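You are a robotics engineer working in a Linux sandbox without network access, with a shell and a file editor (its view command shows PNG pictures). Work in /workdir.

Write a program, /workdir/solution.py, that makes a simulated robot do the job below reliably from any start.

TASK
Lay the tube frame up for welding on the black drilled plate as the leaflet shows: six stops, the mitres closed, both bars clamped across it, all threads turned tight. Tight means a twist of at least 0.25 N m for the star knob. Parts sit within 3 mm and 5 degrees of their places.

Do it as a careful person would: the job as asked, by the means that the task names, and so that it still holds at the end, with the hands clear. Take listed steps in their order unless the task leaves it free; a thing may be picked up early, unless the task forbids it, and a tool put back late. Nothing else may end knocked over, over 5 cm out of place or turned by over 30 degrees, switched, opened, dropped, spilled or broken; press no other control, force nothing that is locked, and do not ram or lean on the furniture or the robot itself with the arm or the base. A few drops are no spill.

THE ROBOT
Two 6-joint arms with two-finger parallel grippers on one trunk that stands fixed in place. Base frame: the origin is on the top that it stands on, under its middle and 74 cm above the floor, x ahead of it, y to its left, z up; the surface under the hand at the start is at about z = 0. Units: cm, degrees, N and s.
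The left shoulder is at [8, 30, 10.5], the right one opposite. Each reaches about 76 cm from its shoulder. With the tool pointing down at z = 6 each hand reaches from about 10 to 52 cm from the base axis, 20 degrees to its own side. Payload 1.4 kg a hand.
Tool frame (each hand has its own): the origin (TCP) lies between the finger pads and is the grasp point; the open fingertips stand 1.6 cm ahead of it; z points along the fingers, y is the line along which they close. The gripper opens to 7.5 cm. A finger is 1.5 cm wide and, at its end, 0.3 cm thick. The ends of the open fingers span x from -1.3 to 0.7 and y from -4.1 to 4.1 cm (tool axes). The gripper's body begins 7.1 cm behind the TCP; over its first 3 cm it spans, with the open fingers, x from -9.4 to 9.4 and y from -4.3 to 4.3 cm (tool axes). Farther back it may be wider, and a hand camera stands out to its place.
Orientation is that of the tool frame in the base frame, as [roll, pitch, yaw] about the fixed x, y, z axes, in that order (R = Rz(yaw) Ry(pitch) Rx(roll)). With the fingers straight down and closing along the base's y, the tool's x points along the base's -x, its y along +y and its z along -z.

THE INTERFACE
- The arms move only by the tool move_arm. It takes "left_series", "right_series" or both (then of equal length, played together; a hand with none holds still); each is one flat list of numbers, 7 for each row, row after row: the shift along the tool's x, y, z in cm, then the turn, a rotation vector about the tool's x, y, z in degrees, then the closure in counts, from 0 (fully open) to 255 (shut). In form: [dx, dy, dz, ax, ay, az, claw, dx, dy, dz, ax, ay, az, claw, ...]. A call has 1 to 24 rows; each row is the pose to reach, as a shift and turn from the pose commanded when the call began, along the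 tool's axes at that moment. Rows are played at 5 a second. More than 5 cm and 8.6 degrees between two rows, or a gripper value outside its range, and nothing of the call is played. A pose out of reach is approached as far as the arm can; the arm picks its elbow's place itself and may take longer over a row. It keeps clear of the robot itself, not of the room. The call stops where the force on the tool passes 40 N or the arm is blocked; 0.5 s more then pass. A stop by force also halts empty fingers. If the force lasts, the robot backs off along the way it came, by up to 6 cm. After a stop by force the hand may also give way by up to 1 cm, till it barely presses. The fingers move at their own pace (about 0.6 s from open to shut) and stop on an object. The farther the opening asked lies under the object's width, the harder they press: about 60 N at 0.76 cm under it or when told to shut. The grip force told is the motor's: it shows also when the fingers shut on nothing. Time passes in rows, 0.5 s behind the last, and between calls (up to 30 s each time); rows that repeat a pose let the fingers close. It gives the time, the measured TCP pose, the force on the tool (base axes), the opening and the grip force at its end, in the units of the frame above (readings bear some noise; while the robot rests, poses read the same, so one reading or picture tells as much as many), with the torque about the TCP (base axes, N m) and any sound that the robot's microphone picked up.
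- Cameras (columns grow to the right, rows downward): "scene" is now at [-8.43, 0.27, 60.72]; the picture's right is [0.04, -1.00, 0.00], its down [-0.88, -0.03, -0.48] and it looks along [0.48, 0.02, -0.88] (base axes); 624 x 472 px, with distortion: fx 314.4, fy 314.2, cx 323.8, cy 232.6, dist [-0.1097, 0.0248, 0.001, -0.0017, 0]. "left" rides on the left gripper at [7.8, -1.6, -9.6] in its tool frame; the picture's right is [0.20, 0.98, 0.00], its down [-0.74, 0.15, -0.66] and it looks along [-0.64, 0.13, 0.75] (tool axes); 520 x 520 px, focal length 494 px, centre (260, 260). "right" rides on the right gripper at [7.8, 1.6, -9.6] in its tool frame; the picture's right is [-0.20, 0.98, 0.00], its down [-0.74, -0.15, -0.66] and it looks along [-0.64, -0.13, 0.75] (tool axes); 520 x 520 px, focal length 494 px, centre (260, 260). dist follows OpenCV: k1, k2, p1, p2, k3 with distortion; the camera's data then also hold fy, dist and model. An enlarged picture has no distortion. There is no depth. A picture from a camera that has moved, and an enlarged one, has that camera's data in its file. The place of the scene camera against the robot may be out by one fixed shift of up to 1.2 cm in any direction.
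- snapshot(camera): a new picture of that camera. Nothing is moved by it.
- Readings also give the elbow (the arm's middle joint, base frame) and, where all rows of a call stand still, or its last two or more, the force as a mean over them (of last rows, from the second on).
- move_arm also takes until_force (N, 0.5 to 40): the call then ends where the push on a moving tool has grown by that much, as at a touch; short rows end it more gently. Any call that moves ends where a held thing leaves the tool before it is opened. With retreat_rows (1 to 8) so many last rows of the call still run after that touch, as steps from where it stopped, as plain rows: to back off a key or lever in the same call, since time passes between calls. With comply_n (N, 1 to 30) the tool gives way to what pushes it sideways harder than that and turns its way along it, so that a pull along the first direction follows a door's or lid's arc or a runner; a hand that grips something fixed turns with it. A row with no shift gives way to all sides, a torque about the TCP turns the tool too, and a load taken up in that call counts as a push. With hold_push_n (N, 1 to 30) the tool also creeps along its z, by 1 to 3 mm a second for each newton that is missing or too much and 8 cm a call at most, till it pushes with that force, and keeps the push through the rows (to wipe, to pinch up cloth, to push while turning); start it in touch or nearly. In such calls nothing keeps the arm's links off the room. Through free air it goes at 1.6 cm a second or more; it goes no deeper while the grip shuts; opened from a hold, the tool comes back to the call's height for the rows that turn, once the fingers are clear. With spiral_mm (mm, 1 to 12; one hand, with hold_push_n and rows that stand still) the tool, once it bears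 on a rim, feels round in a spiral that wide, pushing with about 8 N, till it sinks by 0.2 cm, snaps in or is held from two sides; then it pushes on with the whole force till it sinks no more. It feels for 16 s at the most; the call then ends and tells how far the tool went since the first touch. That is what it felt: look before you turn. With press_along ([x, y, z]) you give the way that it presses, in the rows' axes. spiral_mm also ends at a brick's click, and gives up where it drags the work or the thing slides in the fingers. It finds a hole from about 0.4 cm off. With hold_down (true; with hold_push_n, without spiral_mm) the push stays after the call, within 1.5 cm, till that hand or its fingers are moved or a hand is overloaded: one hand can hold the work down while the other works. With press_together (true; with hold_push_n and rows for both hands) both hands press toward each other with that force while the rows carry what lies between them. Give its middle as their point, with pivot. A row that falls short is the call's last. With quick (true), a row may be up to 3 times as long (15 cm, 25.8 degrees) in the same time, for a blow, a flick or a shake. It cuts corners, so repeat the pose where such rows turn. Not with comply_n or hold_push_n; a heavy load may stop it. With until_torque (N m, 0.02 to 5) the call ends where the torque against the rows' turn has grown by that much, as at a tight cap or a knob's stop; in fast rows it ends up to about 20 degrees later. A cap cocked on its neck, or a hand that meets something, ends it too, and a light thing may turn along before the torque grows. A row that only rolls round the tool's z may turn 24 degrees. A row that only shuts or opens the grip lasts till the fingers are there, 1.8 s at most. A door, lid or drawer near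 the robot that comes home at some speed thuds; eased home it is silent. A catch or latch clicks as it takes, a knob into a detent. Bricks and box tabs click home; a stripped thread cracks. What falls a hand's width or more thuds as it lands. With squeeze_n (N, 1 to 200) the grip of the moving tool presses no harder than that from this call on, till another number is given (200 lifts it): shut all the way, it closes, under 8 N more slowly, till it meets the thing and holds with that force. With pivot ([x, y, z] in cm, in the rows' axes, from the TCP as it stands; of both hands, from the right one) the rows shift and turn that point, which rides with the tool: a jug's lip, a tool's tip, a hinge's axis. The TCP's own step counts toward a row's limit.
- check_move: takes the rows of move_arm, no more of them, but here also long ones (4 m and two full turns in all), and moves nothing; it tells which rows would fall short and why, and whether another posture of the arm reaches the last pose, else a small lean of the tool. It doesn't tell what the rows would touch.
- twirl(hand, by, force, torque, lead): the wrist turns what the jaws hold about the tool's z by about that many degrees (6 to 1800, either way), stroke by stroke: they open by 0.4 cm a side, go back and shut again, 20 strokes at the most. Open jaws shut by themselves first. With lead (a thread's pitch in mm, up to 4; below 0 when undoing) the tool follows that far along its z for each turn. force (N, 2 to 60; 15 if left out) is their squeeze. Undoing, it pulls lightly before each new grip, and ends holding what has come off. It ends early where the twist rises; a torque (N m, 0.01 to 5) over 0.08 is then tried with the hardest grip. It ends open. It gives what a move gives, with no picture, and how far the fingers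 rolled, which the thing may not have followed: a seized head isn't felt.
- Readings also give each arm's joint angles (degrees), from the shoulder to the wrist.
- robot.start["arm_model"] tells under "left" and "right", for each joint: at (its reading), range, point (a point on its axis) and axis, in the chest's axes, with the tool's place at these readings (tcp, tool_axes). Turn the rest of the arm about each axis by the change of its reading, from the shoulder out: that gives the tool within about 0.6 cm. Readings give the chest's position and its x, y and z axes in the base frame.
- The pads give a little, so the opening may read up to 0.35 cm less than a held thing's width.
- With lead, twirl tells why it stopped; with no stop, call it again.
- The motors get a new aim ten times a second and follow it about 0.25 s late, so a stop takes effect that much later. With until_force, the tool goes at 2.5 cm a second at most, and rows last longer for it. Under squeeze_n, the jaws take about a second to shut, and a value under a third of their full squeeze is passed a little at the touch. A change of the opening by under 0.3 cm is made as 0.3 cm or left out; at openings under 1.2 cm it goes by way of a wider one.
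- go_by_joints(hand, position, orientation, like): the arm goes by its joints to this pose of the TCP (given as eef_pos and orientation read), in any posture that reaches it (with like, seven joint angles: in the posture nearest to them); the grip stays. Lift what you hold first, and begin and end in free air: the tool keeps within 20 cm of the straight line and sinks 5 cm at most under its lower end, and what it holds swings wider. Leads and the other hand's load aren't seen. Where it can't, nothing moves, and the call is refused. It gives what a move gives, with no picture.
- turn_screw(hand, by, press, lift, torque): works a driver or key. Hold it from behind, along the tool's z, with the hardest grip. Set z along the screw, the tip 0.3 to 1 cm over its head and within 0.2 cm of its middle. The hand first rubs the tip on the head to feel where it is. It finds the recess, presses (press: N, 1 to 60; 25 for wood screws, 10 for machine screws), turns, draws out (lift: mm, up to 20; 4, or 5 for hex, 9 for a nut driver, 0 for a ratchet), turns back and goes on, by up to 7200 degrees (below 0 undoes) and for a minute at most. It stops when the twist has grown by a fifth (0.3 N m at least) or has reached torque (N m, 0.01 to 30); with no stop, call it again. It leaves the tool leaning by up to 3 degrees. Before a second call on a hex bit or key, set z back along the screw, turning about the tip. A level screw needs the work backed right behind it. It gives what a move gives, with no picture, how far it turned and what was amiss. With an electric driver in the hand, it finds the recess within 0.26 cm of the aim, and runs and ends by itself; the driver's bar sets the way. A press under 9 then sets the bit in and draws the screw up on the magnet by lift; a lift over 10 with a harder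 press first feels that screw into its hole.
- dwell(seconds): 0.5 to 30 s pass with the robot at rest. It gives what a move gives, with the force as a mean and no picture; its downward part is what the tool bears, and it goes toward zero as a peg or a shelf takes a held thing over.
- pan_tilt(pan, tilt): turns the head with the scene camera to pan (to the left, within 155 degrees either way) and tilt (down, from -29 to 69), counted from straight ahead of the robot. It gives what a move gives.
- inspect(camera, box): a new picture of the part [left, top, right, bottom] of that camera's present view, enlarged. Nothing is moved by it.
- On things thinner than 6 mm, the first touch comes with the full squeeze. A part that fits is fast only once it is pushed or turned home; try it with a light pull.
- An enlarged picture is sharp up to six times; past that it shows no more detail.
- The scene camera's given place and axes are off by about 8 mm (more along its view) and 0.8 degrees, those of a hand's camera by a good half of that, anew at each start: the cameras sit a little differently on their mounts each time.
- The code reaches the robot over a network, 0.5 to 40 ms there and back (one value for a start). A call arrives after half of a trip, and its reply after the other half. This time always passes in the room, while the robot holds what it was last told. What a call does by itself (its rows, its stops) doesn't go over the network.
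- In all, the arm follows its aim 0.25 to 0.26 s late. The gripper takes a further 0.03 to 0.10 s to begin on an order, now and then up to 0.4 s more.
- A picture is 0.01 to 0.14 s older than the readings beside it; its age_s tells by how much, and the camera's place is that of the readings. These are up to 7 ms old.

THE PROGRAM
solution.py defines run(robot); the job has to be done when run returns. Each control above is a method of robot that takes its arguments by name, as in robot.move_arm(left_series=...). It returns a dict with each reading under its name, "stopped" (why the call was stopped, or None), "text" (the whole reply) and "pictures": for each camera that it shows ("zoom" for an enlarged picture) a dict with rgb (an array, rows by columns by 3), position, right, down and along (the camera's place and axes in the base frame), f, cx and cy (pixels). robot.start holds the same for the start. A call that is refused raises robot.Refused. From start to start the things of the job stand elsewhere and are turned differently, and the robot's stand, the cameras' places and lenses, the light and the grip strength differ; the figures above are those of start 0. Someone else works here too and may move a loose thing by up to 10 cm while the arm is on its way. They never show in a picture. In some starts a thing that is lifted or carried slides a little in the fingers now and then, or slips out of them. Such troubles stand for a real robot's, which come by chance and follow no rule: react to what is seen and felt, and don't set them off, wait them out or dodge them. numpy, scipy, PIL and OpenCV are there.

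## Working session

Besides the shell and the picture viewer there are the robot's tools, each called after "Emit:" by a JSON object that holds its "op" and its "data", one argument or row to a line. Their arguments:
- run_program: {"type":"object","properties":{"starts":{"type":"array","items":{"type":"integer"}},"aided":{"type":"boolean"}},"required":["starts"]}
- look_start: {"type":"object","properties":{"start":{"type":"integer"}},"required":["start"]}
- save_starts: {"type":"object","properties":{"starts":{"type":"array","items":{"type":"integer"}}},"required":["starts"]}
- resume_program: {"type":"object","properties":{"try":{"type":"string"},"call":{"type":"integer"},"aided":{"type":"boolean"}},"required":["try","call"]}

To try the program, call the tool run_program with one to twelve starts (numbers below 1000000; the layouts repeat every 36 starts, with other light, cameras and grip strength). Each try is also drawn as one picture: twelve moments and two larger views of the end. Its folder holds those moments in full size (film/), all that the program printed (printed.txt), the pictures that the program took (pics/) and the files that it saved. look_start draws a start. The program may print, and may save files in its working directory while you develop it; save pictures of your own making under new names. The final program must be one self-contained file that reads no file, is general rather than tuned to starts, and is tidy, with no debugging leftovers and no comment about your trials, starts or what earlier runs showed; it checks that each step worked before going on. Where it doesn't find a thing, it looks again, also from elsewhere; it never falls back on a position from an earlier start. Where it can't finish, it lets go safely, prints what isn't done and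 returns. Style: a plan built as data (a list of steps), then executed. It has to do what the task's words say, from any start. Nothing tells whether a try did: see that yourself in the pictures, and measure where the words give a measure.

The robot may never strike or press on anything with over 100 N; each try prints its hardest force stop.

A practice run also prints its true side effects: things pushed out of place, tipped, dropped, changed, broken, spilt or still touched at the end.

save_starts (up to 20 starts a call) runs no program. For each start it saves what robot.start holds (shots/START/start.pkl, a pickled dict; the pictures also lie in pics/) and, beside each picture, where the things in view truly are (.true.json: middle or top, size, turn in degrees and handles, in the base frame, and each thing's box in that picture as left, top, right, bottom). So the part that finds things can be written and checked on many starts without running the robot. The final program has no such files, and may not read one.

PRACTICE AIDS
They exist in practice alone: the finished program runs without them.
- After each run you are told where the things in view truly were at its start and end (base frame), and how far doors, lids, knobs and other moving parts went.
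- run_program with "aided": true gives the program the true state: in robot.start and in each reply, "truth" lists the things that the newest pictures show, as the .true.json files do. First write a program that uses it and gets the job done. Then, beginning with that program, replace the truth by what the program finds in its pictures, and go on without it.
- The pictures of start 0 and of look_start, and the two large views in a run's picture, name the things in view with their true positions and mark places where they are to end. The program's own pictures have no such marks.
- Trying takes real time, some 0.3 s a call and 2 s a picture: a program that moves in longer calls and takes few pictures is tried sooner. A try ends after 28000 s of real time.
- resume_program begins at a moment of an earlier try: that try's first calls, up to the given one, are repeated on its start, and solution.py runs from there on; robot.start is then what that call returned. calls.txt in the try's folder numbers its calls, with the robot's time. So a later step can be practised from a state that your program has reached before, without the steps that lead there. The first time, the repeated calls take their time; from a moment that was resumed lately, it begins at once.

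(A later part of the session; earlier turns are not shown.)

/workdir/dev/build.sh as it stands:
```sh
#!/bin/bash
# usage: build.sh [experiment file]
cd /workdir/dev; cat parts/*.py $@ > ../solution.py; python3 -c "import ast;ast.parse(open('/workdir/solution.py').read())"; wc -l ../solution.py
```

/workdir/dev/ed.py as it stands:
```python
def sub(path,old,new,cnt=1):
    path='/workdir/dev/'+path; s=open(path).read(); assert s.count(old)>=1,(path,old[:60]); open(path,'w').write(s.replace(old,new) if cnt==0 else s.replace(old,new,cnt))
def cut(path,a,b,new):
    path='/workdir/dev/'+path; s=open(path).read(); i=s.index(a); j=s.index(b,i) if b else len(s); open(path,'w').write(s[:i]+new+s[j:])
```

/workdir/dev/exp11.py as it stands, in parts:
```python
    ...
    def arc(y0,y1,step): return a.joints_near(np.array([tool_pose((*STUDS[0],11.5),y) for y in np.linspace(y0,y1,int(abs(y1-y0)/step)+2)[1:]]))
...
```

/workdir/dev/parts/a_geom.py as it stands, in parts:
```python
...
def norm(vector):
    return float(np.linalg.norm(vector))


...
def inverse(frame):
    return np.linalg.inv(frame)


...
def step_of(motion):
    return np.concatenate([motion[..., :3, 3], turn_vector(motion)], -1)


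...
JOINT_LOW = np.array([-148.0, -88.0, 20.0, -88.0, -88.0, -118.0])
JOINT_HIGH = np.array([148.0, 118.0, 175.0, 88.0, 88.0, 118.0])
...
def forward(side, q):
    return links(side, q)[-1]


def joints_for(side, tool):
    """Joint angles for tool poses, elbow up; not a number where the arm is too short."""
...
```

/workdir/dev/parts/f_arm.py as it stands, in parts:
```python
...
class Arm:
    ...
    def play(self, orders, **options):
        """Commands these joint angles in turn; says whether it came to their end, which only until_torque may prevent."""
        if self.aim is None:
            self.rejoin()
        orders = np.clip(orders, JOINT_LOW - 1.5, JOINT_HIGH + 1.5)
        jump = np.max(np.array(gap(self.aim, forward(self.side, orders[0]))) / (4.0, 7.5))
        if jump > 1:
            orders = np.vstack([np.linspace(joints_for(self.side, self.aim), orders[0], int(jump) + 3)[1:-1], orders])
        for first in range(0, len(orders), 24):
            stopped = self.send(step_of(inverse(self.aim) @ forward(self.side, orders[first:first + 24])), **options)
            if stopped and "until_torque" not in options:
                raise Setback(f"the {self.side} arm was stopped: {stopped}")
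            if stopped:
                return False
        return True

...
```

```bash
cd /workdir/dev; cat parts/h_grips.py
```

```text
# ---------------------------------------------------------------- choosing grips

HOVER = 4.8
PICK_GAPS = (1.0, 0.6, 0.35)
RELEASE_GAP = 0.4
RELAY_COST = 30.0
STOP_HEIGHT = 3.2
DIP = 5.0
TUBE_TOP = PLATE_TOP + 2.5
BAR_TOP = TUBE_TOP + 1.4
SLOTS = {
    PIN: [flat_pose(x, y, PLATE_TOP - PIN_SHANK, 0) for x, y in ((-10, -10), (-10, 10), (10, -10), (10, 10), (0, -15), (0, 15))],
    LONG_TUBE: [flat_pose(7.45 * sign, 0, PLATE_TOP, 90 * sign) for sign in (-1, 1)],
    SHORT_TUBE: [flat_pose(0, 12.45 * sign, PLATE_TOP, 90 + 90 * sign) for sign in (-1, 1)],
    BAR: [flat_pose(*stud, TUBE_TOP, 0) for stud in STUDS],
    KNOB: [flat_pose(*stud, BAR_TOP, 0) for stud in STUDS],
}


class Handling:
    """The ways to hold a kind of part: tool poses in its frame with their costs, and the turns that leave it the same."""

    def __init__(self, width, entry, spins, styles):
        self.width, self.entry = width, entry
        self.spins = hinge(2, np.arange(spins) * 360 / spins)
        self.grips = np.array([tool_pose(place, yaw, lean) for place, yaw, lean, _ in styles])
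        self.costs = np.array([cost for *_, cost in styles])


def tip_drop(lean):
    """How far the lowest corner of a leaning finger lies under the TCP."""
    lean = math.radians(lean)
    return FINGER_TIP * math.cos(lean) + max(0.7 * math.sin(lean), -0.5 * math.sin(lean))


def beam_styles(kind, offsets, yaws):
    leans = (-25, -12, 0, 10, 20, 30, 40)
    return [((offset, 0, clear + tip_drop(lean)), yaw, lean, (lean / 25) ** 2 + (offset / 2.4) ** 2 + 2 * clear)
            for offset in offsets for yaw in yaws for lean in leans for clear in (0.3, 0.4 * kind.size[2])]


HANDLING = {
    PIN: Handling(2.4, 2.8, 24, [((0, 0, low + tip_drop(lean)), 0, lean, (lean / 28) ** 2 + 2 * (low - 2.6))
                            for lean in (-70, -60, -50, -40, -25, -12, 0, 12, 25, 40, 50, 60, 70) for low in (2.6, 3.4)]),
    LONG_TUBE: Handling(2.5, 3.8, 1, beam_styles(LONG_TUBE, (-9, -6, -4, -2, 0, 2, 4, 6, 9), (0, 180))),
    SHORT_TUBE: Handling(2.5, 3.8, 1, beam_styles(SHORT_TUBE, (-4.2, -3.6, -3, 0, 3, 3.6, 4.2), (0, 180))),
    BAR: Handling(2.6, 3.0, 2, beam_styles(BAR, (-6.5, -4, -2, 0, 2, 4, 6.5), (0,))),
    KNOB: Handling(3.9, 1.6, 24, [((0, 0, low + tip_drop(lean)), 0, lean, (lean / 20) ** 2 + low)
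                             for lean in (-25, -12, 0, 12, 25, 40) for low in (0.7, 1.5)]),
}


@dataclass
class Reach:
    """For each style of grip, how an arm best holds a part in one place: the cost, the tool pose and the opening."""
    cost: np.ndarray
    tool: np.ndarray
    opening: np.ndarray


@dataclass
class Carry:
    cost: float
    arm: Arm
    part: Part
    grasp: np.ndarray
    opening: float
    slot: np.ndarray
    release: np.ndarray
    number: int = None


def way_out(tools):
    """The direction nearest to straight up in which the open fingers slide off a part."""
    across = tools[..., :3, 1]
    return unit(Z - across * across[..., 2:])


def strain(arm, tools, straight):
    """Cost of the postures for these poses, from which the hand must rise straight by so much and then to a hover."""
    def raised(poses, height):
        poses = poses.copy()
        poses[..., :3, 3] += height * way_out(poses)
        return poses

    room = joint_room(arm.joints_at(tools)) - 2
    able = room > 0
    if able.any():
        room[able] = np.minimum(room[able], joint_room(arm.joints_at(raised(tools[able], straight))) - 1)
        room[able] *= joint_room(arm.joints_near(raised(tools[able], HOVER + 0.5))) > 0
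    return np.where(room > 0, 12 / (np.abs(room) + 3), np.inf)


def reach_for(bench, arm, kind, frame, gaps, without=(), styles=True):
    """How the arm can hold a part that lies in this frame, with one of these gaps beside each finger."""
    handling = HANDLING[kind]
    tools = frame @ handling.spins @ handling.grips[:, None]
    straight = handling.entry if on_plate(frame[:3, 3]) else 1.5
    cost = np.where(np.reshape(styles, (-1, 1)), strain(arm, tools, straight), np.inf) + 10 * tools[..., 2, 1] ** 2
    opening, able = np.zeros(cost.shape), np.isfinite(cost)
    if able.any():
        tall = bench.fixtures[-3:] + bench.arm_solids(arm)
        near = [planes for planes in bench.solids(without) if distance_to([planes], apply(frame, kind.skin)).min() < 15]
        costs = []
        for space in gaps:
            skin = hand_skin(handling.width + 2 * space, 0.45)
            points = carried(tools[able], skin)
            extra = 0.5 * (skin[:, 2] < -4)
            room = np.minimum((distance_to(near, points) - extra).min(1), (points[..., 2] - extra).min(1) * 2) - 0.15
            costs.append(np.where(room > 0, 0.5 / (np.abs(room) + 0.05) + 1.5 / space, np.inf))
        far = arm.clearances(arm.joints_at(tools[able]), tall).min(1) > 1.0
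        cost[able] += np.where(far, np.min(costs, 0), np.inf)
        opening[able] = handling.width + 2 * np.array(gaps)[np.argmin(costs, 0)]
    if on_plate(frame[:3, 3]):
        holes = carried(inverse(tools @ camera_seat(arm.side)), bench.empty_holes())
        slopes = holes[..., :2] / np.abs(holes[..., 2:])
        cost += 6 / (1 + ((np.abs(slopes[..., 0]) < 0.45) & (np.abs(slopes[..., 1] - 0.13) < 0.33)).sum(-1))
    for failed in bench.failures:
        apart = step_of(inverse(failed) @ tools) / np.repeat([1.5, 15], 3)
        cost += 6 * np.exp(-(apart ** 2).sum(-1) / 2)
    best = np.arange(len(cost)), cost.argmin(1)
    return Reach(cost[best], tools[best], opening[best])


def pick_reach(bench, arm, part):
    return reach_for(bench, arm, part.kind, part.frame, PICK_GAPS, [part])


def place_reach(bench, arm, kind, slot, parts, styles=True):
    """Parts that lie in the slot already are no obstacles."""
    gone = [part for part in parts if overlap(part, Part(kind, slot))]
    return reach_for(bench, arm, kind, slot, (RELEASE_GAP,), gone, styles)


def carry_of(arm, part, pick, place):
    cost = pick.cost + place.cost + HANDLING[part.kind].costs
    style = cost.argmin()
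    grasp, release = pick.tool[style], place.tool[style]
    return Carry(cost[style], arm, part, grasp, pick.opening[style], release @ inverse(grasp) @ part.frame, release)


def spots_for(bench, part):
    """Frames in which a part may be put by for a new grip: on the free table, and for a pin in a spare hole."""
    kind = part.kind
    yaws = np.arange(0, 180 if kind is BAR else 1 if kind is KNOB else 360, 20.0)
    rest = hinge(1, 90, (-2.7, 0, 1.2)) if kind is PIN else np.eye(4)
    places = apply(bench.base, level_grid((6, -56), (56, 57), 0, 1 / 3).reshape(-1, 3))
    solids = bench.solids([part]) + bench.arm_solids()
    places = places[(distance_to(solids, places) > 4) & (np.abs(places[:, 1]) < 48)]
    frames = np.array([pose(place) for place in places])[:, None] @ hinge(2, yaws) @ rest
    frames = frames.reshape(-1, 4, 4)
    spine = np.outer(np.linspace(-0.5, 0.5, 9), kind.size * (X if kind.oblong else Z)) + kind.middle
    room = distance_to(solids, carried(frames, spine)).min(1) - kind.size[1] / 2
    frames, costs = frames[room > 1.5], 6 / room[room > 1.5] + 6 * (kind is PIN)
    if kind is PIN:
        spare = [pose(hole - PIN_SHANK * Z) for hole in bench.empty_holes()
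                 if all(norm((hole - slot[:3, 3])[:2]) > 1 for slot in SLOTS[PIN])]
        frames, costs = np.concatenate([frames, spare]), np.append(costs, np.zeros(len(spare)))
    return frames, costs


def rough_costs(arm, kind, frames, style_costs):
    """What it costs at best to reach each of the frames with one of the cheapest styles, things around aside."""
    handling = HANDLING[kind]
    styles = np.argsort(style_costs)[:8 if kind.oblong else 3]
    styles = styles[np.isfinite(style_costs[styles])]
    spins = handling.spins[::max(1, len(handling.spins) // 8)]
    costs = np.full(len(frames), np.inf)
    for style in styles:
        tools = frames[:, None] @ spins @ handling.grips[style]
        upright = (np.abs(tools[..., 2, 1]) < 0.1) & (tools[..., 2, 0] > -0.77) & (tools[..., 2, 0] < 0.5) & (tools[..., 2, 2] < 0)
        cost = np.full(upright.shape, np.inf)
        cost[upright] = strain(arm, tools[upright], 1.5)
        costs = np.minimum(costs, cost.min(1) + style_costs[style])
    return costs


def plan_relay(bench, part, picks, places):
    """A carry to a spot from which the part can go on into a slot, or failing that comes nearer to the plate."""
    kind, own = part.kind, HANDLING[part.kind].costs
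    frames, costs = spots_for(bench, part)
    there = np.min([rough_costs(arm, kind, frames, pick.cost + own) for arm, pick in picks.items()], 0)
    onward = np.min([rough_costs(arm, kind, frames, place.cost + own) for (arm, _), place in places.items()], 0)
    nearer = 60 + np.linalg.norm(frames[:, :2, 3] - (-20, 0), axis=1) / 2
    rough = costs + there + np.minimum(onward, nearer)
    options = []
    for spot in np.argsort(rough)[:30]:
        if np.isinf(rough[spot]) or sum(carry.cost < 60 for carry in options) >= 3:
            break
        carry = min((carry_of(arm, part, pick, place_reach(bench, arm, kind, frames[spot], [part], np.isfinite(pick.cost)))
                     for arm, pick in picks.items()), key=lambda carry: carry.cost)
        if np.isfinite(carry.cost):
            again = {arm: reach_for(bench, arm, kind, frames[spot], PICK_GAPS, [part]) for arm in picks}
            rest = min((again[arm].cost + place.cost + own).min() for (arm, _), place in places.items())
            carry.cost += costs[spot] + min(rest, nearer[spot])
            options.append(carry)
    return min(options, key=lambda carry: carry.cost, default=None)


def plan_carry(bench, kind):
    """The next carry of a part of this kind: into an open slot where one grip does it, else to a spot between."""
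    parts = [part for part in bench.loose if part.kind is kind]
    numbers = [number for number in range(KIT[kind]) if (kind, number) not in bench.placed]
    arms = list(bench.arms.values())
    picks = {part: {arm: pick_reach(bench, arm, part) for arm in arms} for part in parts}
    places = {(arm, number): place_reach(bench, arm, kind, SLOTS[kind][number], parts) for arm in arms for number in numbers}
    direct = [[min((carry_of(arm, part, picks[part][arm], places[arm, number]) for arm in arms), key=lambda carry: carry.cost)
               for number in numbers] for part in parts]
    for carry in (carry for row in direct for carry in row):
        if any(overlap(other, Part(kind, carry.slot)) for other in parts if other is not carry.part):
            carry.cost = np.inf
    costs = np.array([[min(carry.cost, RELAY_COST) for carry in row] for row in direct]).reshape(len(parts), len(numbers))
    pairs = sorted(zip(*linear_sum_assignment(costs)), key=lambda pair: costs[pair])
    for row, column in pairs:
        carry = direct[row][column]
        carry.number = numbers[column]
        relay = plan_relay(bench, parts[row], picks[parts[row]], places) if carry.cost >= RELAY_COST else None
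        if relay and relay.cost < carry.cost + 10:
            return relay
        if np.isfinite(carry.cost):
            return carry
    raise Setback(f"no {kind.name} is found that can be gripped")
```

```bash
cd /workdir/dev; cat parts/i_skills.py; cat harness.py; cat exp11.py; cat exp8.py; cat tr.py
```

```text
# ---------------------------------------------------------------- picking up


def motion(kind, old, new):
    """The least motion that takes a part from one frame to another; a round part keeps its spin."""
    if kind.oblong:
        return new @ inverse(old)
    return pose(new[:3, 3], turn_onto(old[:3, 2], new[:3, 2])) @ pose(-old[:3, 3])


def hover(bench, arm, tool, heights, back=0.0):
    """Travels to the first of these heights over a pose that the arm reaches; back draws the hand away from it too."""
    away = way_out(tool) - back * tool[:3, 2] * (1, 1, 0) * (tool[2, 0] < 0)
    postures = arm.joints_near(np.array([shifted(tool, height * away) for height in heights]))
    able = joint_room(postures) > 0
    if not able.any():
        raise Setback(f"the {arm.side} hand cannot get over its aim")
    bench.travel(arm, postures[able.argmax()])


def rise(arm, height, stride=1.0):
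    """Lifts the hand straight off, as far toward that height as the arm reaches."""
    tool = arm.tool
    goals = np.array([shifted(tool, way_out(tool) * height * share) for share in np.linspace(1, 0.1, 10)])
    arm.slide(goals[(joint_room(arm.joints_near(goals)) > 0).argmax()], stride)


def refit(part, views, window=0.0):
    """A resting part fitted anew from near where it is believed to be."""
    trial = slide_part(part, views[0], window) if window else part
    tip = 0.2 if part.tilt < 3 else 4.0
    spin = 0.1 if part.kind is PIN and part.tilt < 60 else 10 if part.kind is KNOB else 3
    return fit_part(trial, views, (0.4, 0.4, 0.08, tip, tip, spin), pose(trial.middle))


def refind(bench, arm, part, window):
    """Looks at a loose part from the hand and gives the motion by which its place has been put right."""
    view = arm.look(bench.solids([part]))
    found = max((refit(part, [view], size) for size in {0.0, window}), key=lambda trial: trial.merit)
    trace("refind", found, view, found.frame[:3, 3] - part.frame[:3, 3])
    if found.seen < 0.15:
        return np.eye(4)
    if found.merit < 0.35 or norm(found.middle - part.middle) > 1.5:
        raise Setback(f"a {part.kind.name} is not where it was")
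    change, part.frame = motion(part.kind, part.frame, found.frame), found.frame
    return change


def centred(part, tool):
    """The part in the tool's frame, once the shut pads have squared it."""
    frame = inverse(tool) @ part.frame
    axis = frame[:3, 1] * np.sign(frame[1, 1]) if part.kind.oblong else unit(Y - frame[:3, 2] * frame[1, 2])
    frame = pose(rotation=turn_onto(axis, Y)) @ frame
    return Part(part.kind, shifted(frame, -Y * frame[1, 3]))


def check_grip(arm, kind):
    if not -0.6 < arm.opening - HANDLING[kind].width < 0.35:
        raise Setback(f"the {arm.side} hand does not hold the {kind.name}")


def pick(bench, carry):
    arm, part, grasp = carry.arm, carry.part, carry.grasp
    bench.use(arm)
    arm.set_fingers(carry.opening)
    bench.failures.append(grasp)
    hover(bench, arm, grasp, (7, 6, HOVER), back=1.0)
    grasp = refind(bench, arm, part, 1.5) @ grasp
    hover(bench, arm, grasp, (HOVER, HOVER - 0.7))
    up = way_out(grasp)
    top = apply(part.frame, part.kind.skin)
    top = top[np.linalg.norm((top - grasp[:3, 3])[:, :2], axis=1) < 4]
    entry = min(((top - grasp[:3, 3]) @ up).max() + FINGER_TIP + 0.3, HOVER - RUN_UP)
    for _ in range(3):
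        arm.stroke(shifted(grasp, entry * up), up, [grasp])
        grasp = refind(bench, arm, part, 0.0) @ grasp
        miss = step_of(inverse(arm.tool) @ grasp)
        trace("miss", miss)
        if (np.abs(miss[:3]) < (0.6 if part.kind.oblong else 0.25, 0.25, 0.35)).all():
            break
        if abs(miss[2]) < 0.5:
            arm.take_up(grasp)
        rise(arm, entry)
    else:
        raise Setback(f"the fingers do not get round the {part.kind.name}")
    held = centred(part, arm.tool)
    arm.set_fingers(0.0, 5)
    trace("grip", arm.opening, arm.reply[arm.side + "_grasp_force"])
    check_grip(arm, part.kind)
    arm.held = held
    bench.loose.remove(part)
    bench.failures.pop()
    rise(arm, 6.0)


def inspect_load(arm, view):
    """Finds anew how the part sits in the fingers; gives it as it hangs in the room."""
    check_grip(arm, arm.held.kind)
    tool = view.frame @ inverse(arm.camera) @ arm.tool
    part = Part(arm.held.kind, tool @ arm.held.frame)
    if part.kind is KNOB:
        trials = [Part(KNOB, part.frame @ hinge(2, spin)) for spin in (0, 17, 34)]
    else:
        trials = [part, slide_part(part, view, 1.0, tool[:3, 0])]
    spread = (0.25, 0.06, 0.25, 0.6, 4, 8 if part.kind is KNOB else 0.6)
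    found = max((fit_part(trial, [view], spread, tool) for trial in trials), key=lambda trial: trial.support)
    trace("load", found, view, step_of(inverse(tool) @ found.frame @ inverse(arm.held.frame)))
    if found.support > 0.45:
        arm.held = Part(part.kind, inverse(tool) @ found.frame)
    return Part(part.kind, tool @ arm.held.frame)


def end_views(bench, part):
    """Enlarged scene pictures of both ends of a tube or a bar."""
    views = [bench.head.zoom(apply(part.frame, part.kind.middle + sign * (part.kind.size[0] / 2 - 3) * X), 7) for sign in (-1, 1)]
    for view in views:
        view.screens = bench.solids([part]) + bench.arm_solids()
    return views


# ---------------------------------------------------------------- putting down


def aim_at(bench, arm, slot):
    """Looks at the plate and the held part, and gives the tool pose that has the part in the slot."""
    view = bench.sight_plate(arm)
    trace("holes", view.holes, step_of(inverse(arm.camera) @ view.frame))
    part = inspect_load(arm, view)
    if part.kind is LONG_TUBE and on_plate(slot[:3, 3]):
        views = end_views(bench, part)
        found = fit_part(part, views, (0.4, 0.05, 0.05, 0.1, 0.2, 0.2), part.frame, (0.6, 0.3, 0.15, 0.08))
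        trace("ends", found, *views, found.ends, step_of(inverse(part.frame) @ found.frame))
        if found.ends > 0.6:
            along = pose(X * (inverse(part.frame) @ found.frame)[0, 3])
            part.frame, arm.held.frame = part.frame @ along, arm.held.frame @ along
    return motion(part.kind, part.frame, slot) @ arm.tool


def height_over(arm, goal):
    return arm.tool[2, 3] - goal[2, 3]


def off(slot, along=0.0, inward=0.0, height=0.0, dip=0.0):
    """The motion that takes a part out of its slot by so much, its +x end dipped by so many degrees."""
    return nudge_about(slot, np.array([along, inward, height, 0, dip, 0]))


def approach(bench, arm, slot, route):
    """Takes the held part along a route of offsets from its slot, once its aim holds at the first of them."""
    goal = aim_at(bench, arm, slot)
    up = (route[0] - route[1]) @ slot[:, 3]
    up = up[:3] / up[2]
    for _ in range(3):
        arm.stroke(route[0] @ goal, up)
        arm.take_up(route[0] @ goal)
        goal = aim_at(bench, arm, slot)
        miss = (arm.tool - route[0] @ goal)[:3, 3]
        trace("aim", miss, arm.trim)
        if norm(miss * (1, 1, 0.6)) < 0.2:
            break
    arm.stroke(route[0] @ goal, up, [offset @ goal for offset in route[1:]], 0.25)
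    trace("enter", (arm.tool - route[-1] @ goal)[:3, 3], arm.reply[arm.side + "_force"])
    return goal


def circle(arm, middle, radii):
    """Goes once round a pose, level, at radii that grow from the first to the second."""
    steps = ring(1, 0, 12) * np.linspace(*radii, 12)[:, None]
    arm.follow(arm.joints_at(np.array([shifted(middle, step) for step in steps])))


def press(arm, goal, way, most):
    """Pushes ever harder toward a pose, till the tool is there or the push has grown to most."""
    for force in np.arange(0, most + 0.1, 0.3):
        arm.push = force * way
        arm.follow(arm.joints_at(goal[None]))
        trace("push", force, (arm.tool - goal)[:3, 3], step_of(inverse(goal) @ arm.tool)[3:])
        if (arm.tool - goal)[:3, 3] @ way > -0.03:
            break


def touch_down(arm, goal):
    """Lowers the held part till it bears on what is under it, with a wiggle where it binds."""
    for _ in range(3):
        arm.slide(shifted(goal, -0.3 * Z), 0.4)
        trace("down", (arm.tool - goal)[:3, 3], arm.reply[arm.side + "_force"])
        if height_over(arm, goal) < 0.35:
            return
        circle(arm, shifted(goal, -0.7 * Z), (0.3, 0.5))
    raise Setback(f"the {arm.held.kind.name} sticks on its way down")


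def feel_in(bench, arm, slot, level):
    """Lowers the held part into or onto a round mate that it meets at that height, spiralling on the rim if need be."""
    for attempt in range(4):
        inside = off(slot, height=level - 1.2)
        goal = approach(bench, arm, slot, [off(slot, height=level + 0.4), inside])
        rim = min(height_over(arm, goal), level + 0.2)
        radii = np.linspace(0.1, 0.7 + 0.1 * attempt, 7)
        for span in zip(radii, radii[1:]):
            if height_over(arm, goal) < level - 0.65 or height_over(arm, goal) < rim - 0.3:
                return touch_down(arm, goal)
            circle(arm, shifted(goal, (rim - 0.55) * Z), span)
            trace("feel", (arm.tool - goal)[:3, 3], arm.reply[arm.side + "_force"])
        rise(arm, 1.5)
    raise Setback(f"the {arm.held.kind.name} does not go into its place")


def let_go(bench, arm):
    """Opens the fingers and draws them off; gives the part as it is believed to lie."""
    part = Part(arm.held.kind, arm.tool @ arm.held.frame)
    arm.held = None
    arm.relax()
    arm.set_fingers(HANDLING[part.kind].width + 2 * RELEASE_GAP)
    bench.loose.append(part)
    rise(arm, 6.0, 0.7)
    return part


def measure(bench, arm, part):
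    """Fits a part that lies on the plate, from the hand that hovers over it and from the head."""
    views = [bench.sight_plate(arm, without=[part])] + (end_views(bench, part) if part.kind.oblong else [])
    spread = (0.3, 0.3, 0.2, 0.5, 0.5, 2 if part.kind.oblong else 10 if part.kind is KNOB else 0.1)
    found = fit_part(part, views, spread)
    trace("measure", found, *views, found.frame[:3, 3], heading(found.frame[:3, 0]), found.tilt)
    if found.support < 0.4:
        raise Setback(f"the {part.kind.name} is not where it was put")
    part.frame = found.frame


def is_in(part, slot, within=0.28):
    step = step_of(inverse(slot) @ motion(part.kind, slot, part.frame) @ slot)
    return norm(step[:3]) < within and norm(wrap(step[3:], 180 if part.kind is BAR else 360)) < 3.5


def put_by(bench, carry):
    """Sets a part down on the table."""
    arm = carry.arm
    goal = aim_at(bench, arm, carry.slot)
    arm.stroke(shifted(goal, 2.5 * Z), Z, [shifted(goal, -0.3 * Z)])
    if height_over(arm, goal) > 0.5:
        rise(arm, 4.0)
        raise Setback(f"something is in the way of the {arm.held.kind.name}")


def seat_stop(bench, carry):
    feel_in(bench, carry.arm, carry.slot, PIN_SHANK)


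def lay_long_tube(bench, carry):
    """Down inside the stops, over again till it lies midway between the plate's ends, and out against the stops."""
    arm, slot, along = carry.arm, carry.slot, 0.0
    inside = off(slot, inward=0.2, height=STOP_HEIGHT - 1.2)
    goal = approach(bench, arm, slot, [off(slot, inward=0.35, height=STOP_HEIGHT + 0.4), inside])
    if height_over(arm, inside @ goal) > 0.55:
        raise Setback("the long tube does not go down between the stops")
    for _ in range(4):
        arm.stroke(off(slot, along, 0.03, 0.1) @ goal, Z + 0.1 * slot[:3, 1], [off(slot, along, height=-0.25) @ goal], 0.3)
        goal = aim_at(bench, arm, slot)
        miss = (arm.tool - goal)[:3, 3] @ slot[:3, :3]
        trace("settle", miss, step_of(inverse(goal) @ arm.tool)[3:])
        if abs(miss[0]) < 0.08:
            break
        along -= 0.6 * miss[0]
    if miss[2] > 0.45:
        raise Setback("something lies under the long tube")
    press(arm, off(slot, inward=-0.25, height=-0.15) @ goal, -slot[:3, 1], 1.8)


def lay_short_tube(bench, carry):
    """Against its stop with one end dipped, along to that mitre, the other end down, and in till the mitres close."""
    arm, slot = carry.arm, carry.slot
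    rooms = {end: joint_room(arm.joints_at(off(slot, height=3.5, dip=DIP * end) @ carry.release)) for end in (-1, 1)}
    end = max(rooms, key=rooms.get)
    route = [off(slot, along * end, inward, height, DIP * end)
             for along, inward, height in ((-0.5, 0.3, 3.7), (-0.5, 0.15, 2.85), (-0.4, -0.35, 2.55), (0.35, -0.35, 2.5))]
    inside = off(slot, 0.45 * end, -0.35, 1.2)
    for force in (0.6, 2.4, 4.2):
        goal = approach(bench, arm, slot, route)
        press(arm, off(slot, 0.45 * end, -0.35, 2.5, DIP * end) @ goal, end * slot[:3, 0], force)
        arm.push = np.minimum(1, 0.6 / (norm(arm.push) + 1e-6)) * arm.push
        arm.follow(arm.line([route[-1] @ goal, inside @ goal], 0.3))
        arm.push = np.zeros(3)
        trace("level", (arm.tool - inside @ goal)[:3, 3], step_of(inverse(goal) @ arm.tool)[3:], arm.reply[arm.side + "_force"])
        if height_over(arm, inside @ goal) < 0.45:
            break
        rise(arm, 2.5)
    else:
        raise Setback("the short tube does not go down between its stop and the mitres")
    touch_down(arm, off(slot, inward=-0.1) @ goal)
    goal = aim_at(bench, arm, slot)
    facing = bench.placed.get((SHORT_TUBE, 1 - carry.number))
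    depth = 0.1 if facing is None else np.clip(0.28 + (facing.frame - SLOTS[SHORT_TUBE][1 - carry.number])[:3, 3] @ slot[:3, 1], 0.05, 0.22)
    press(arm, off(slot, inward=depth, height=-0.15) @ goal, slot[:3, 1], 5.1)


def lay_bar(bench, carry):
    feel_in(bench, carry.arm, carry.slot, STUD_TOP - TUBE_TOP)


SETTERS = {PIN: seat_stop, LONG_TUBE: lay_long_tube, SHORT_TUBE: lay_short_tube, BAR: lay_bar}


def lay(bench, kind):
    """Brings one more part of this kind into its place, by way of a spot between where one grip cannot do it."""
    for _ in range(4):
        carry = plan_carry(bench, kind)
        arm = carry.arm
        trace("carry", kind.name, arm.side, carry.number, carry.cost, carry.part.frame[:3, 3], carry.slot[:3, 3],
              arm.joints_at(carry.grasp).round(), arm.joints_at(carry.release).round(), carry.opening)
        pick(bench, carry)
        bench.failures.append(carry.release)
        hover(bench, arm, carry.release, (6, HOVER))
        on_table = not on_plate(carry.slot[:3, 3])
        (put_by if on_table else SETTERS[kind])(bench, carry)
        bench.failures.pop()
        part = let_go(bench, arm)
        if on_table:
            part.frame = carry.slot
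            continue
        measure(bench, arm, part)
        if carry.number is not None and is_in(part, SLOTS[kind][carry.number]):
            bench.loose.remove(part)
            bench.placed[kind, carry.number] = part
            return
    raise Setback(f"a {kind.name} has not come to lie in its place")

import pickle,time,os,io,sys
np.set_printoptions(precision=2,suppress=True,linewidth=170)
T0=time.time(); TIMES={}; LAGS=[]
class Proxy:
    def __init__(s,robot,n=0): s.robot=robot; s.n=n; s.start=robot.start; s.Refused=robot.Refused; s.truth=None
    def __getattr__(s,name):
        f=getattr(s.robot,name)
        def call(**kw):
            t=time.time(); r=f(**kw); s.n+=1; e=TIMES.setdefault(name,[0,0.,0]); e[0]+=1; e[1]+=time.time()-t; e[2]+=len(kw.get('left_series') or kw.get('right_series') or [])//7
            if name not in ('snapshot','inspect'):
                odd=[l for l in r.get('text','').split('\n') if not l.startswith(('t:','left_','right_','chest','head','left joints','right joints','truth'))]
                if odd: trace('TEXT',name,str(odd)[:400])
            if r.get('truth'): s.truth=r['truth']
            return r
        return call
def _objs(robot):
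    d={k:v for k,v in globals().items() if isinstance(v,(Kind,type)) and getattr(v,'__module__',None) in (Kind.__module__,)}; d['robot']=robot; return d
def checkpoint(b,name=''):
    objs={id(v):k for k,v in _objs(b.robot).items()}
    class P(pickle.Pickler):
        def persistent_id(s,o): return objs.get(id(o))
    P(open(f'ck_{b.robot.n}.pkl','wb')).dump(b)
    with open('cks.txt','a') as f: f.write(f'{b.robot.n} {name} {time.time()-T0:.0f}s cpu {time.process_time():.0f} {[(k[:4],v[0],round(v[1]),v[2]) for k,v in TIMES.items()]}\n')
    pickle.dump(LAGS,open('lags.pkl','wb'))
def restore(robot,path):
    robot=Proxy(robot,int(path.split('_')[-1][:-4])); objs=_objs(robot)
    class U(pickle.Unpickler):
        def persistent_load(s,k): return objs[k]
    return U(open(path,'rb')).load()
def _overlay(part,v,size=300):
    s=v.scale_at(part.middle); h=min(max(part.kind.size)*0.62+0.8,v.width/2/s); z=size/(2*h*s); c=v.project(part.middle)
    if 2*h*s>=v.width-1: c=np.array([v.width,v.height])/2
    M=np.array([[z,0,size/2-z*c[0]],[0,z,size/2-z*c[1]]]); im=cv2.warpAffine(v.rgb,M,(size,size),flags=cv2.INTER_CUBIC); im=(255*(im/255)**0.8).astype(np.uint8)
    for p in visible_edges(part,v)[1]*z+M[:,2]: cv2.circle(im,(int(p[0]*16),int(p[1]*16)),10,(0,255,0),-1,cv2.LINE_AA,4)
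    return im
_N=[0]
def trace(tag,*a):
    out=[];part=None
    for x in a:
        if isinstance(x,Part): part=x; out.append(f'{x.kind.name[:6]} m{x.merit:.2f} s{x.support:.2f} c{x.colour:.2f} v{x.seen:.2f}')
        elif isinstance(x,View):
            _N[0]+=1; os.makedirs('tr',exist_ok=True); im=_overlay(part,x); cv2.putText(im,f'{_N[0]} {tag}',(3,14),0,0.5,(255,255,0),1); cv2.imwrite(f'tr/{_N[0]:03d}.jpg',im[...,::-1]); out.append(f'#{_N[0]}')
        elif isinstance(x,(float,np.floating)): out.append(f'{x:.2f}')
        else: out.append(str(x))
    with open('trace.txt','a') as f: f.write(' '.join([tag]+out)+'\n')

_play=Arm.play
def _logged(s,orders,**k):
    q0=s.q; r=_play(s,orders,**k); LAGS.append(dict(side=s.side,orders=np.array(orders),q0=q0,q=s.q,way=s.way.copy(),load=s.load,trim=s.trim.copy(),by=[sys._getframe(k).f_code.co_name for k in (2,3)])); return r
Arm.play=_logged

def guarded(f,*a):
    try: return f(*a)
    finally: pickle.dump(LAGS,open('lags.pkl','wb')); print(f'{time.time()-T0:.0f}s cpu {time.process_time():.0f}',[(k[:4],v[0],round(v[1]),v[2]) for k,v in TIMES.items()])
def show(b,tag):
    r=b.robot.snapshot(camera='scene'); tr=[t for t in (r.get('truth') or []) if ('knob' in t['name'] or 'bar' in t['name']) and t['centre'][2]>5]
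    a=b.arms['right']; trace(str(tag),[(t['centre'][2],t['yaw']) for t in tr],'tcp',a.tool[:3,3],a.q[5],a.opening,a.reply['right_moment'][2],a.reply['t'],a.reply['stopped'])
def main(robot):
    b=restore(robot,'/workdir/runs/021_start0/ck_451.pkl')
    parts=[p for p in b.loose if p.kind is KNOB]; a=b.arms['right']; slot=SLOTS[KNOB][0]
    up=np.array([abs(g[2,0])<0.01 for g in HANDLING[KNOB].grips])
    pl=place_reach(b,a,KNOB,slot,[],up)
    cs=[carry_of(a,p,pick_reach(b,a,p),pl) for p in parts]
    c=min(cs,key=lambda c:c.cost)
    pick(b,c); hover(b,a,c.release,(6,HOVER))
    goal=approach(b,a,slot,[off(slot,height=1.5),off(slot,height=0.5)]); show(b,'on')
    a.held=None; a.trim=np.zeros(6)
    yaw=heading(-a.tool[:3,0])
    def arc(y0,y1,step): return a.joints_near(np.array([tool_pose((*STUDS[0],11.5),y) for y in np.linspace(y0,y1,int(abs(y1-y0)/step)+2)[1:]]))
    for k in range(16):
        done=a.follow(arc(yaw,yaw-190,8.3),until_torque=0.3); show(b,f'fwd {k} {done}')
        a.set_fingers(6.5,2)
        if not done: break
        a.follow(arc(yaw-190,yaw,20),quick=True); trace('back',a.tool[:3,3],a.q[5]); a.set_fingers(0,3)
    checkpoint(b,'tight')
    y=heading(-a.tool[:3,0]); a.follow(arc(y,yaw,20),quick=True); a.set_fingers(0,4); show(b,'regrip'); y=yaw
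    for k in range(14):
        a.follow(arc(y,y-2.5,5)); y-=2.5; show(b,f'step lag {wrap(heading(-a.tool[:3,0])-y):.1f}')
    a.relax(); a.set_fingers(6.5); rise(a,4); show(b,'end')
def run(robot): guarded(main,robot)
def run(robot):
    robot=Proxy(robot)
    b=Bench(robot)
    for a in b.arms.values(): b.park(a)
    b.take_stock(b.head.panorama()); checkpoint(b,'survey')
    for s in ('left','right'):
        a=b.arms[s]; b.calibrate(a); trace('cal',a.errors,a.misfits); checkpoint(b,'cal')
    slot=flat_pose(-10,-10,2.2,0)
    c=min((carry_of(a,p,pick_reach(b,a,p),place_reach(b,a,p,slot)) for p in b.loose if p.kind is PIN),key=lambda c:c.cost)
    pick(b,c); checkpoint(b,'picked')
    hover(b,a,c.release,(6,HOVER))
    goal=aim_at(b,a,c.slot)
    for k in range(2):
        a.stroke(shifted(goal,2.7*Z)); g2=aim_at(b,a,c.slot); trace('off',(g2-a.tool)[:3,3],(g2-goal)[:3,3],a.behind); goal=g2
    checkpoint(b,'aimed')
    a.stroke(shifted(goal,2.7*Z),Z,2.7); trace('in',(a.tool-goal)[:3,3],a.reply['right_force'])
    g2=aim_at(b,a,c.slot); trace('off',(g2-a.tool)[:3,3])
    a.slide(shifted(goal,-0.6*Z),0.3); trace('in',(a.tool-goal)[:3,3],a.reply['right_force'],a.reply['text'])
    g2=aim_at(b,a,c.slot); trace('off',(g2-a.tool)[:3,3])
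    a.set_fingers(3.2); a.held=None; rise(a,6)
    v=b.sight_plate(a); p=fit_part(Part(PIN,c.slot),[v],(0.05,0.05,0.5,1,1,0.1)); trace('end',p,v,p.frame[:3,3])
import sys,glob; from util import *
d=sorted(glob.glob(f'/workdir/runs/{sys.argv[1]}*'))[-1]; fs=sorted(glob.glob(d+'/tr/*.jpg'))
if len(sys.argv)>2:
    ids=[]
    for a in sys.argv[2:]:
        a=a.split('-'); ids+=range(int(a[0]),int(a[-1])+1)
    fs=[f for f in fs if int(f[-7:-4]) in ids]
save(tile([np.array(Image.open(f)) for f in fs[:24]],min(len(fs),4 if len(fs)<=8 else 6)))
```

```bash
cd /workdir/runs; ls; for r in 022 023 024; do echo == $r; ls $r*; cat $r*/trace.txt | cut -c1-220 | tail -25; done; cat 021_start0/cks.txt; cat /workdir/dev/exp10.py
```

```text
001_start0
003_start0
004_start2
004_start8
005_start10
005_start15
005_start3
006_start2
007_start2
010_start13
011_start0
011_start14
011_start15
011_start17
011_start9
012_start0
013_start0
014_start0
015_start0
016_start0
017_start0
018_start0
019_start0
020_start0
021_start0
022_start0
023_start0
024_start0
== 022
calls.txt
film
film.png
lags.pkl
pics
printed.txt
solution.py
tr
trace.txt
refind star k m0.92 s0.92 c1.00 v1.00 #1 [ 0.09  0.06 -0.1 ]
refind star k m0.95 s0.95 c1.00 v1.00 #2 [-0.03 -0.01 -0.01]
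miss [-0.    0.01 -0.01 -0.02  0.28  0.27]
grip 3.83 60.30
== 023
calls.txt
ck_461.pkl
ck_466.pkl
cks.txt
film
film.png
lags.pkl
pics
printed.txt
solution.py
tr
trace.txt
refind star k m0.84 s0.84 c1.00 v1.00 #1 [ 0.09 -0.1  -0.12]
refind star k m0.91 s0.91 c1.00 v1.00 #2 [0.01 0.01 0.09]
miss [-0.18  0.06 -0.21  0.06 -0.13  0.07]
grip 3.85 59.70
holes 4 [-0.01 -0.    0.04 -0.09  0.04 -0.  ]
load star k m0.88 s0.94 c1.00 v0.74 #3 [-0.04 -0.04 -0.    0.23  1.14 -0.5 ]
holes 5 [ 0.07 -0.03 -0.06 -0.02 -0.11  0.06]
load star k m0.87 s0.92 c0.98 v0.76 #4 [ 0.    0.   -0.    0.31 -0.25  0.29]
aim [-0.   -0.11  0.03] [-0.06 -0.01 -0.01 -0.07 -0.02  0.12]
enter [-0.02  0.01  0.22] [0.7, 3.2, 2.0]
TEXT twirl ['fingers rolled: 120.0', 'strokes: 2']
TEXT twirl ['fingers rolled: 101.0', 'strokes: 4']
TEXT twirl ['fingers rolled: 3.0', 'strokes: 3']
TEXT twirl ['fingers rolled: 3.0', 'strokes: 3']
== 024
calls.txt
film
film.png
lags.pkl
pics
printed.txt
solution.py
tr
trace.txt
refind star k m0.84 s0.84 c1.00 v1.00 #1 [ 0.09 -0.08 -0.12]
refind star k m0.92 s0.92 c1.00 v1.00 #2 [-0.01 -0.02  0.07]
miss [-0.19  0.03 -0.24 -0.12 -0.04  0.38]
grip 3.83 59.70
holes 4 [ 0.02  0.    0.02 -0.04 -0.07  0.02]
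load star k m0.88 s0.94 c1.00 v0.74 #3 [-0.04 -0.04  0.01  0.02  1.23 -0.18]
holes 5 [ 0.05  0.02 -0.01  0.02 -0.09  0.01]
load star k m0.85 s0.90 c1.00 v0.75 #4 [ 0.    0.   -0.    0.37 -0.37  0.17]
aim [-0.11 -0.03  0.  ] [-0.12  0.05 -0.12  0.05  0.01  0.17]
enter [-0.05  0.03  0.22] [1.2, 4.8, 2.6]
on [(7.7, 91.0), (10.8, -60.0)] tcp [ 0.19 -5.03 11.17] 110.97 3.83 -0.06 817.00 None
252 long tube 91s cpu 7 [('move', 27, 64, 222), ('snap', 7, 8, 0), ('insp', 10, 14, 0)]
305 long tube 218s cpu 13 [('move', 63, 164, 468), ('snap', 16, 17, 0), ('insp', 18, 24, 0)]
333 short tube 278s cpu 15 [('move', 83, 214, 584), ('snap', 22, 23, 0), ('insp', 20, 26, 0)]
403 short tube 446s cpu 19 [('move', 139, 362, 807), ('snap', 34, 36, 0), ('insp', 22, 30, 0)]
451 clamp bar 558s cpu 26 [('move', 173, 453, 1110), ('snap', 44, 46, 0), ('insp', 26, 34, 0)]
def main(robot):
    b=restore(robot,'/workdir/runs/016_start0/ck_208.pkl')
    c=plan_carry(b,LONG_TUBE); a=c.arm; g=np.random.default_rng(0)
    b.use(a)
    poses=[shifted(c.release,7*Z),tool_pose((6,3,13),-60,15),tool_pose((-10,-8,13),-60,10),tool_pose((-14,12,13),-30,0)]
    for loaded in (0,1):
        if loaded: pick(b,c)
        a.slack=np.array([-FRICTION,FRICTION])
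        for T in poses:
            hover(b,a,T,(2,1.3))
            for k in range(4):
                keep=a.slack.copy(); a.stroke(shifted(T,g.uniform(-.3,.3,3))); a.slack=keep; q=a.q
                if k==3: a.play([LAGS[-1]['orders'][-1]]*5); print(loaded,a.behind,a.way,a.q-q)
                else: print(loaded,a.behind)
def run(robot): guarded(main,robot)
```

```bash
cd /workdir/dev; python3 - <<'E'
from ed import *
cut('parts/f_arm.py','''        orders = np.clip(orders, JOINT_LOW - 1.5''','''        for first in range(0, len(orders), 24):''','''        orders = np.vstack([joints_for(self.side, self.aim), np.clip(orders, JOINT_LOW - 1.5, JOINT_HIGH + 1.5)])
        tools = forward(self.side, orders)
        steps = np.linalg.norm(step_of(inverse(tools[:-1]) @ tools[1:]).reshape(-1, 2, 3), axis=2)
        counts = (steps / (4.4, 7.8) / (3 if options.get("quick") else 1)).max(1).astype(int) + 1
        orders = np.vstack([np.linspace(start, end, count + 1)[1:] for start, end, count in zip(orders, orders[1:], counts)])
''')
sub('exp11.py','arc(yaw,yaw-190,8.3)','arc(yaw,yaw-190,7.0)')
E
./build.sh harness.py exp11.py; head -c 600 ../runs/024_start0/calls.txt; grep -n "try" ../runs/024_start0/printed.txt | head
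```

```text
1963 ../solution.py
1 0.1 s inspect
2 0.1 s inspect
3 0.2 s inspect
4 0.2 s inspect
5 0.2 s inspect
6 0.2 s inspect
7 0.2 s inspect
8 0.3 s inspect
9 0.3 s inspect
10 0.3 s inspect
11 0.4 s inspect
12 0.4 s inspect
13 13.5 s go_by_joints
14 14.4 s move_arm
15 19.8 s move_arm
16 24.5 s move_arm
17 25.4 s go_by_joints
18 30.7 s move_arm
19 35.5 s move_arm
20 35.5 s inspect
21 35.5 s inspect
22 35.5 s inspect
23 35.6 s inspect
24 35.6 s inspect
25 35.6 s inspect
26 35.7 s inspect
27 35.7 s inspect
28 35.7 s inspect
29 35.7 s inspect
30 35.8 s inspect
31 35.8 s inspect
32 57.2 s move_arm
33 60.9 s move_arm
34 65.0 s 11:    try: return f(*a)
```

Emit:
{"op": "resume_program", "data": {
  "try": "021_start0",
  "call": 451,
  "aided": true
}}

```text
start 0: the program ran to its end; ended at 991 s after 120 calls; force stops 0; side effects: none; picture: runs/025_start0/film.png
truly, at the start (base frame, cm): stop pin middle [38.0, -14.8, 2.7], turned -18.0 degrees; stop pin middle [37.7, -27.5, 2.7], turned 29.0 degrees; stop pin middle [10.0, 5.7, 2.7], turned 88.0 degrees; stop pin middle [50.9, -36.3, 2.7], turned 85.0 degrees; stop pin middle [44.1, -15.7, 2.7], turned 89.0 degrees; stop pin middle [24.1, -26.5, 2.7], turned 148.0 degrees; long mitred tube middle [28.3, 29.7, 1.3], turned 6.0 degrees; long mitred tube middle [35.4, 36.6, 1.3], turned 4.0 degrees; short mitred tube middle [26.8, 42.9, 1.3], turned -4.0 degrees; short mitred tube middle [36.9, 48.9, 1.3], turned -175.0 degrees; orange clamp bar middle [8.0, -14.3, 0.7], turned -132.0 degrees; orange clamp bar middle [20.6, -36.7, 0.7], turned -94.0 degrees; star knob middle [56.4, -20.0, 1.5], turned 64.0 degrees; frame leaflet middle [55.9, 11.0, 13.3], turned -84.0 degrees
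truly, at the end (base frame, cm): stop pin middle [39.5, -4.0, 5.0], turned 163.0 degrees; stop pin middle [19.5, -4.0, 5.0], turned 105.0 degrees; stop pin middle [29.5, 21.0, 5.0], turned 28.0 degrees; stop pin middle [39.5, 16.0, 5.0], turned 175.0 degrees; stop pin middle [29.5, -9.0, 5.0], turned -136.0 degrees; stop pin middle [19.5, 16.0, 5.0], turned -94.0 degrees; long mitred tube middle [37.1, 6.0, 5.8], turned 90.0 degrees; long mitred tube middle [21.9, 6.0, 5.8], turned -90.0 degrees; short mitred tube middle [29.3, -6.4, 5.8], turned 0.0 degrees; short mitred tube middle [29.5, 18.3, 5.8], turned 180.0 degrees; orange clamp bar middle [8.0, -14.3, 0.7], turned -132.0 degrees; orange clamp bar middle [29.5, 1.0, 7.7], turned 91.0 degrees; star knob middle [29.5, 1.0, 9.9], turned -109.0 degrees; frame leaflet middle [55.9, 11.0, 13.3], turned -84.0 degrees
273s cpu 2 [('move', 86, 228, 635), ('snap', 33, 42, 0), ('go_b', 1, 1, 0)]
```

```bash
cd /workdir/runs; cat 025_start0/trace.txt | cut -c1-200 | tail -52
```

```text
refind star k m0.80 s0.80 c1.00 v1.00 #1 [ 0.11 -0.09 -0.13]
refind star k m0.91 s0.91 c1.00 v1.00 #2 [-0.02  0.    0.09]
miss [-0.17  0.07 -0.27  0.06 -0.14  0.12]
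grip 3.83 59.70
holes 4 [-0.01 -0.02  0.03 -0.05  0.04  0.03]
load star k m0.94 s1.00 c1.00 v0.74 #3 [-0.05 -0.04  0.01  0.2   1.15 -0.32]
holes 5 [ 0.03 -0.02  0.03 -0.02 -0.03  0.11]
load star k m0.89 s0.94 c0.98 v0.75 #4 [ 0.01  0.   -0.01  0.41 -0.2   0.24]
aim [-0.05 -0.04 -0.14] [-0.04  0.02 -0.26  0.19  0.01 -0.07]
enter [-0.07  0.05  0.17] [0.2, 2.1, 0.8]
on [(7.7, 91.0), (10.8, -61.0)] tcp [ 0.14 -5.02 11.13] 110.40 3.83 -0.04 817.30 None
fwd 0 True [(7.7, 91.0), (10.7, 110.0)] tcp [-0.16 -4.91 11.06] -66.89 3.83 0.09 826.50 None
back [ 0.01 -5.06 11.39] 109.91
fwd 1 True [(7.7, 91.0), (10.6, -79.0)] tcp [-0.06 -4.95 11.3 ] -67.31 3.82 0.05 840.70 None
back [-0.11 -4.98 11.41] 109.91
fwd 2 True [(7.7, 91.0), (10.6, 91.0)] tcp [ 0.04 -5.   11.29] -68.00 3.83 0.09 854.50 None
back [-0.13 -4.99 11.37] 110.09
fwd 3 True [(7.7, 91.0), (10.5, -99.0)] tcp [ 0.08 -5.02 11.24] -67.60 3.83 0.08 867.30 None
back [-0.13 -4.99 11.32] 109.89
fwd 4 True [(7.7, 91.0), (10.4, 71.0)] tcp [ 0.14 -5.06 11.22] -67.51 3.83 0.09 880.40 None
back [-0.1  -4.89 11.28] 109.88
fwd 5 True [(7.7, 91.0), (10.3, -119.0)] tcp [ 0.1  -5.02 11.17] -67.52 3.83 0.10 892.90 None
back [-0.16 -4.99 11.41] 109.70
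fwd 6 True [(7.7, 91.0), (10.2, 51.0)] tcp [ 0.15 -5.08 11.28] -67.60 3.82 0.06 905.90 None
back [-0.11 -4.97 11.45] 109.88
fwd 7 True [(7.7, 91.0), (10.2, -138.0)] tcp [ 0.05 -4.99 11.33] -67.61 3.85 0.06 920.00 None
back [-0.14 -4.92 11.38] 109.79
fwd 8 True [(7.7, 91.0), (10.1, 32.0)] tcp [ 0.06 -5.02 11.33] -67.77 3.81 0.07 934.00 None
back [-0.12 -5.02 11.3 ] 109.89
fwd 9 True [(7.7, 91.0), (10.0, -158.0)] tcp [ 0.09 -5.04 11.19] -67.61 3.85 0.09 948.80 None
back [-0.09 -5.03 11.42] 110.19
fwd 10 True [(7.7, 91.0), (9.9, 12.0)] tcp [ 0.04 -5.02 11.33] -68.01 3.81 0.09 962.10 None
back [-0.17 -5.03 11.36] 109.98
TEXT move_arm ['stopped in row 15 (right hand): the torque grew by the amount asked; the commanded pose is now the measured one']
fwd 11 False [(7.7, 91.0), (9.9, -81.0)] tcp [ 0.01 -4.78 11.27] 21.03 3.83 -0.13 971.90 stopped in row 15 (right hand): the torque grew by the amount asked; the commanded pose is now the measured one
regrip [(7.7, 91.0), (9.9, -81.0)] tcp [ 0.06 -5.02 11.41] 110.09 3.83 -0.05 976.80 None
step lag 1.8 [(7.7, 91.0), (9.9, -82.0)] tcp [ 0.01 -4.99 11.4 ] 109.02 3.83 0.47 977.50 None
step lag 1.8 [(7.7, 91.0), (9.9, -85.0)] tcp [ 0.01 -5.02 11.4 ] 106.59 3.83 0.56 978.30 None
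step lag 1.8 [(7.7, 91.0), (9.9, -87.0)] tcp [ 0.03 -5.01 11.42] 104.00 3.83 0.49 979.00 None
step lag 2.3 [(7.7, 91.0), (9.9, -89.0)] tcp [ 0.04 -5.03 11.42] 102.00 3.83 0.54 979.80 None
step lag 3.0 [(7.7, 91.0), (9.9, -91.0)] tcp [ 0.05 -5.01 11.41] 100.18 3.83 0.40 980.50 None
step lag 2.8 [(7.7, 91.0), (9.9, -93.0)] tcp [ 0.04 -5.03 11.41] 97.48 3.83 0.74 981.20 None
step lag 3.0 [(7.7, 91.0), (9.9, -96.0)] tcp [ 0.05 -4.99 11.41] 95.21 3.83 0.75 982.00 None
step lag 3.3 [(7.7, 91.0), (9.9, -98.0)] tcp [ 0.05 -5.   11.41] 93.01 3.83 0.71 982.70 None
step lag 3.4 [(7.7, 91.0), (9.9, -100.0)] tcp [ 0.05 -5.01 11.41] 90.58 3.85 0.71 983.50 None
step lag 3.9 [(7.7, 91.0), (9.9, -102.0)] tcp [ 0.08 -5.02 11.4 ] 88.71 3.85 0.85 984.20 None
step lag 4.3 [(7.7, 91.0), (9.9, -104.0)] tcp [ 0.09 -5.03 11.4 ] 86.58 3.85 0.84 985.00 None
step lag 4.3 [(7.7, 91.0), (9.9, -106.0)] tcp [ 0.14 -5.04 11.4 ] 84.10 3.85 1.15 985.70 None
step lag 5.1 [(7.7, 91.0), (9.9, -107.0)] tcp [ 0.13 -5.05 11.39] 82.52 3.85 0.94 986.40 None
step lag 6.4 [(7.7, 91.0), (9.9, -108.0)] tcp [ 0.15 -5.06 11.39] 81.29 3.85 1.02 987.20 None
end [(7.7, 91.0), (9.9, -109.0)] tcp [ 0.25 -4.96 15.23] 81.12 6.55 0.01 990.90 None
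```

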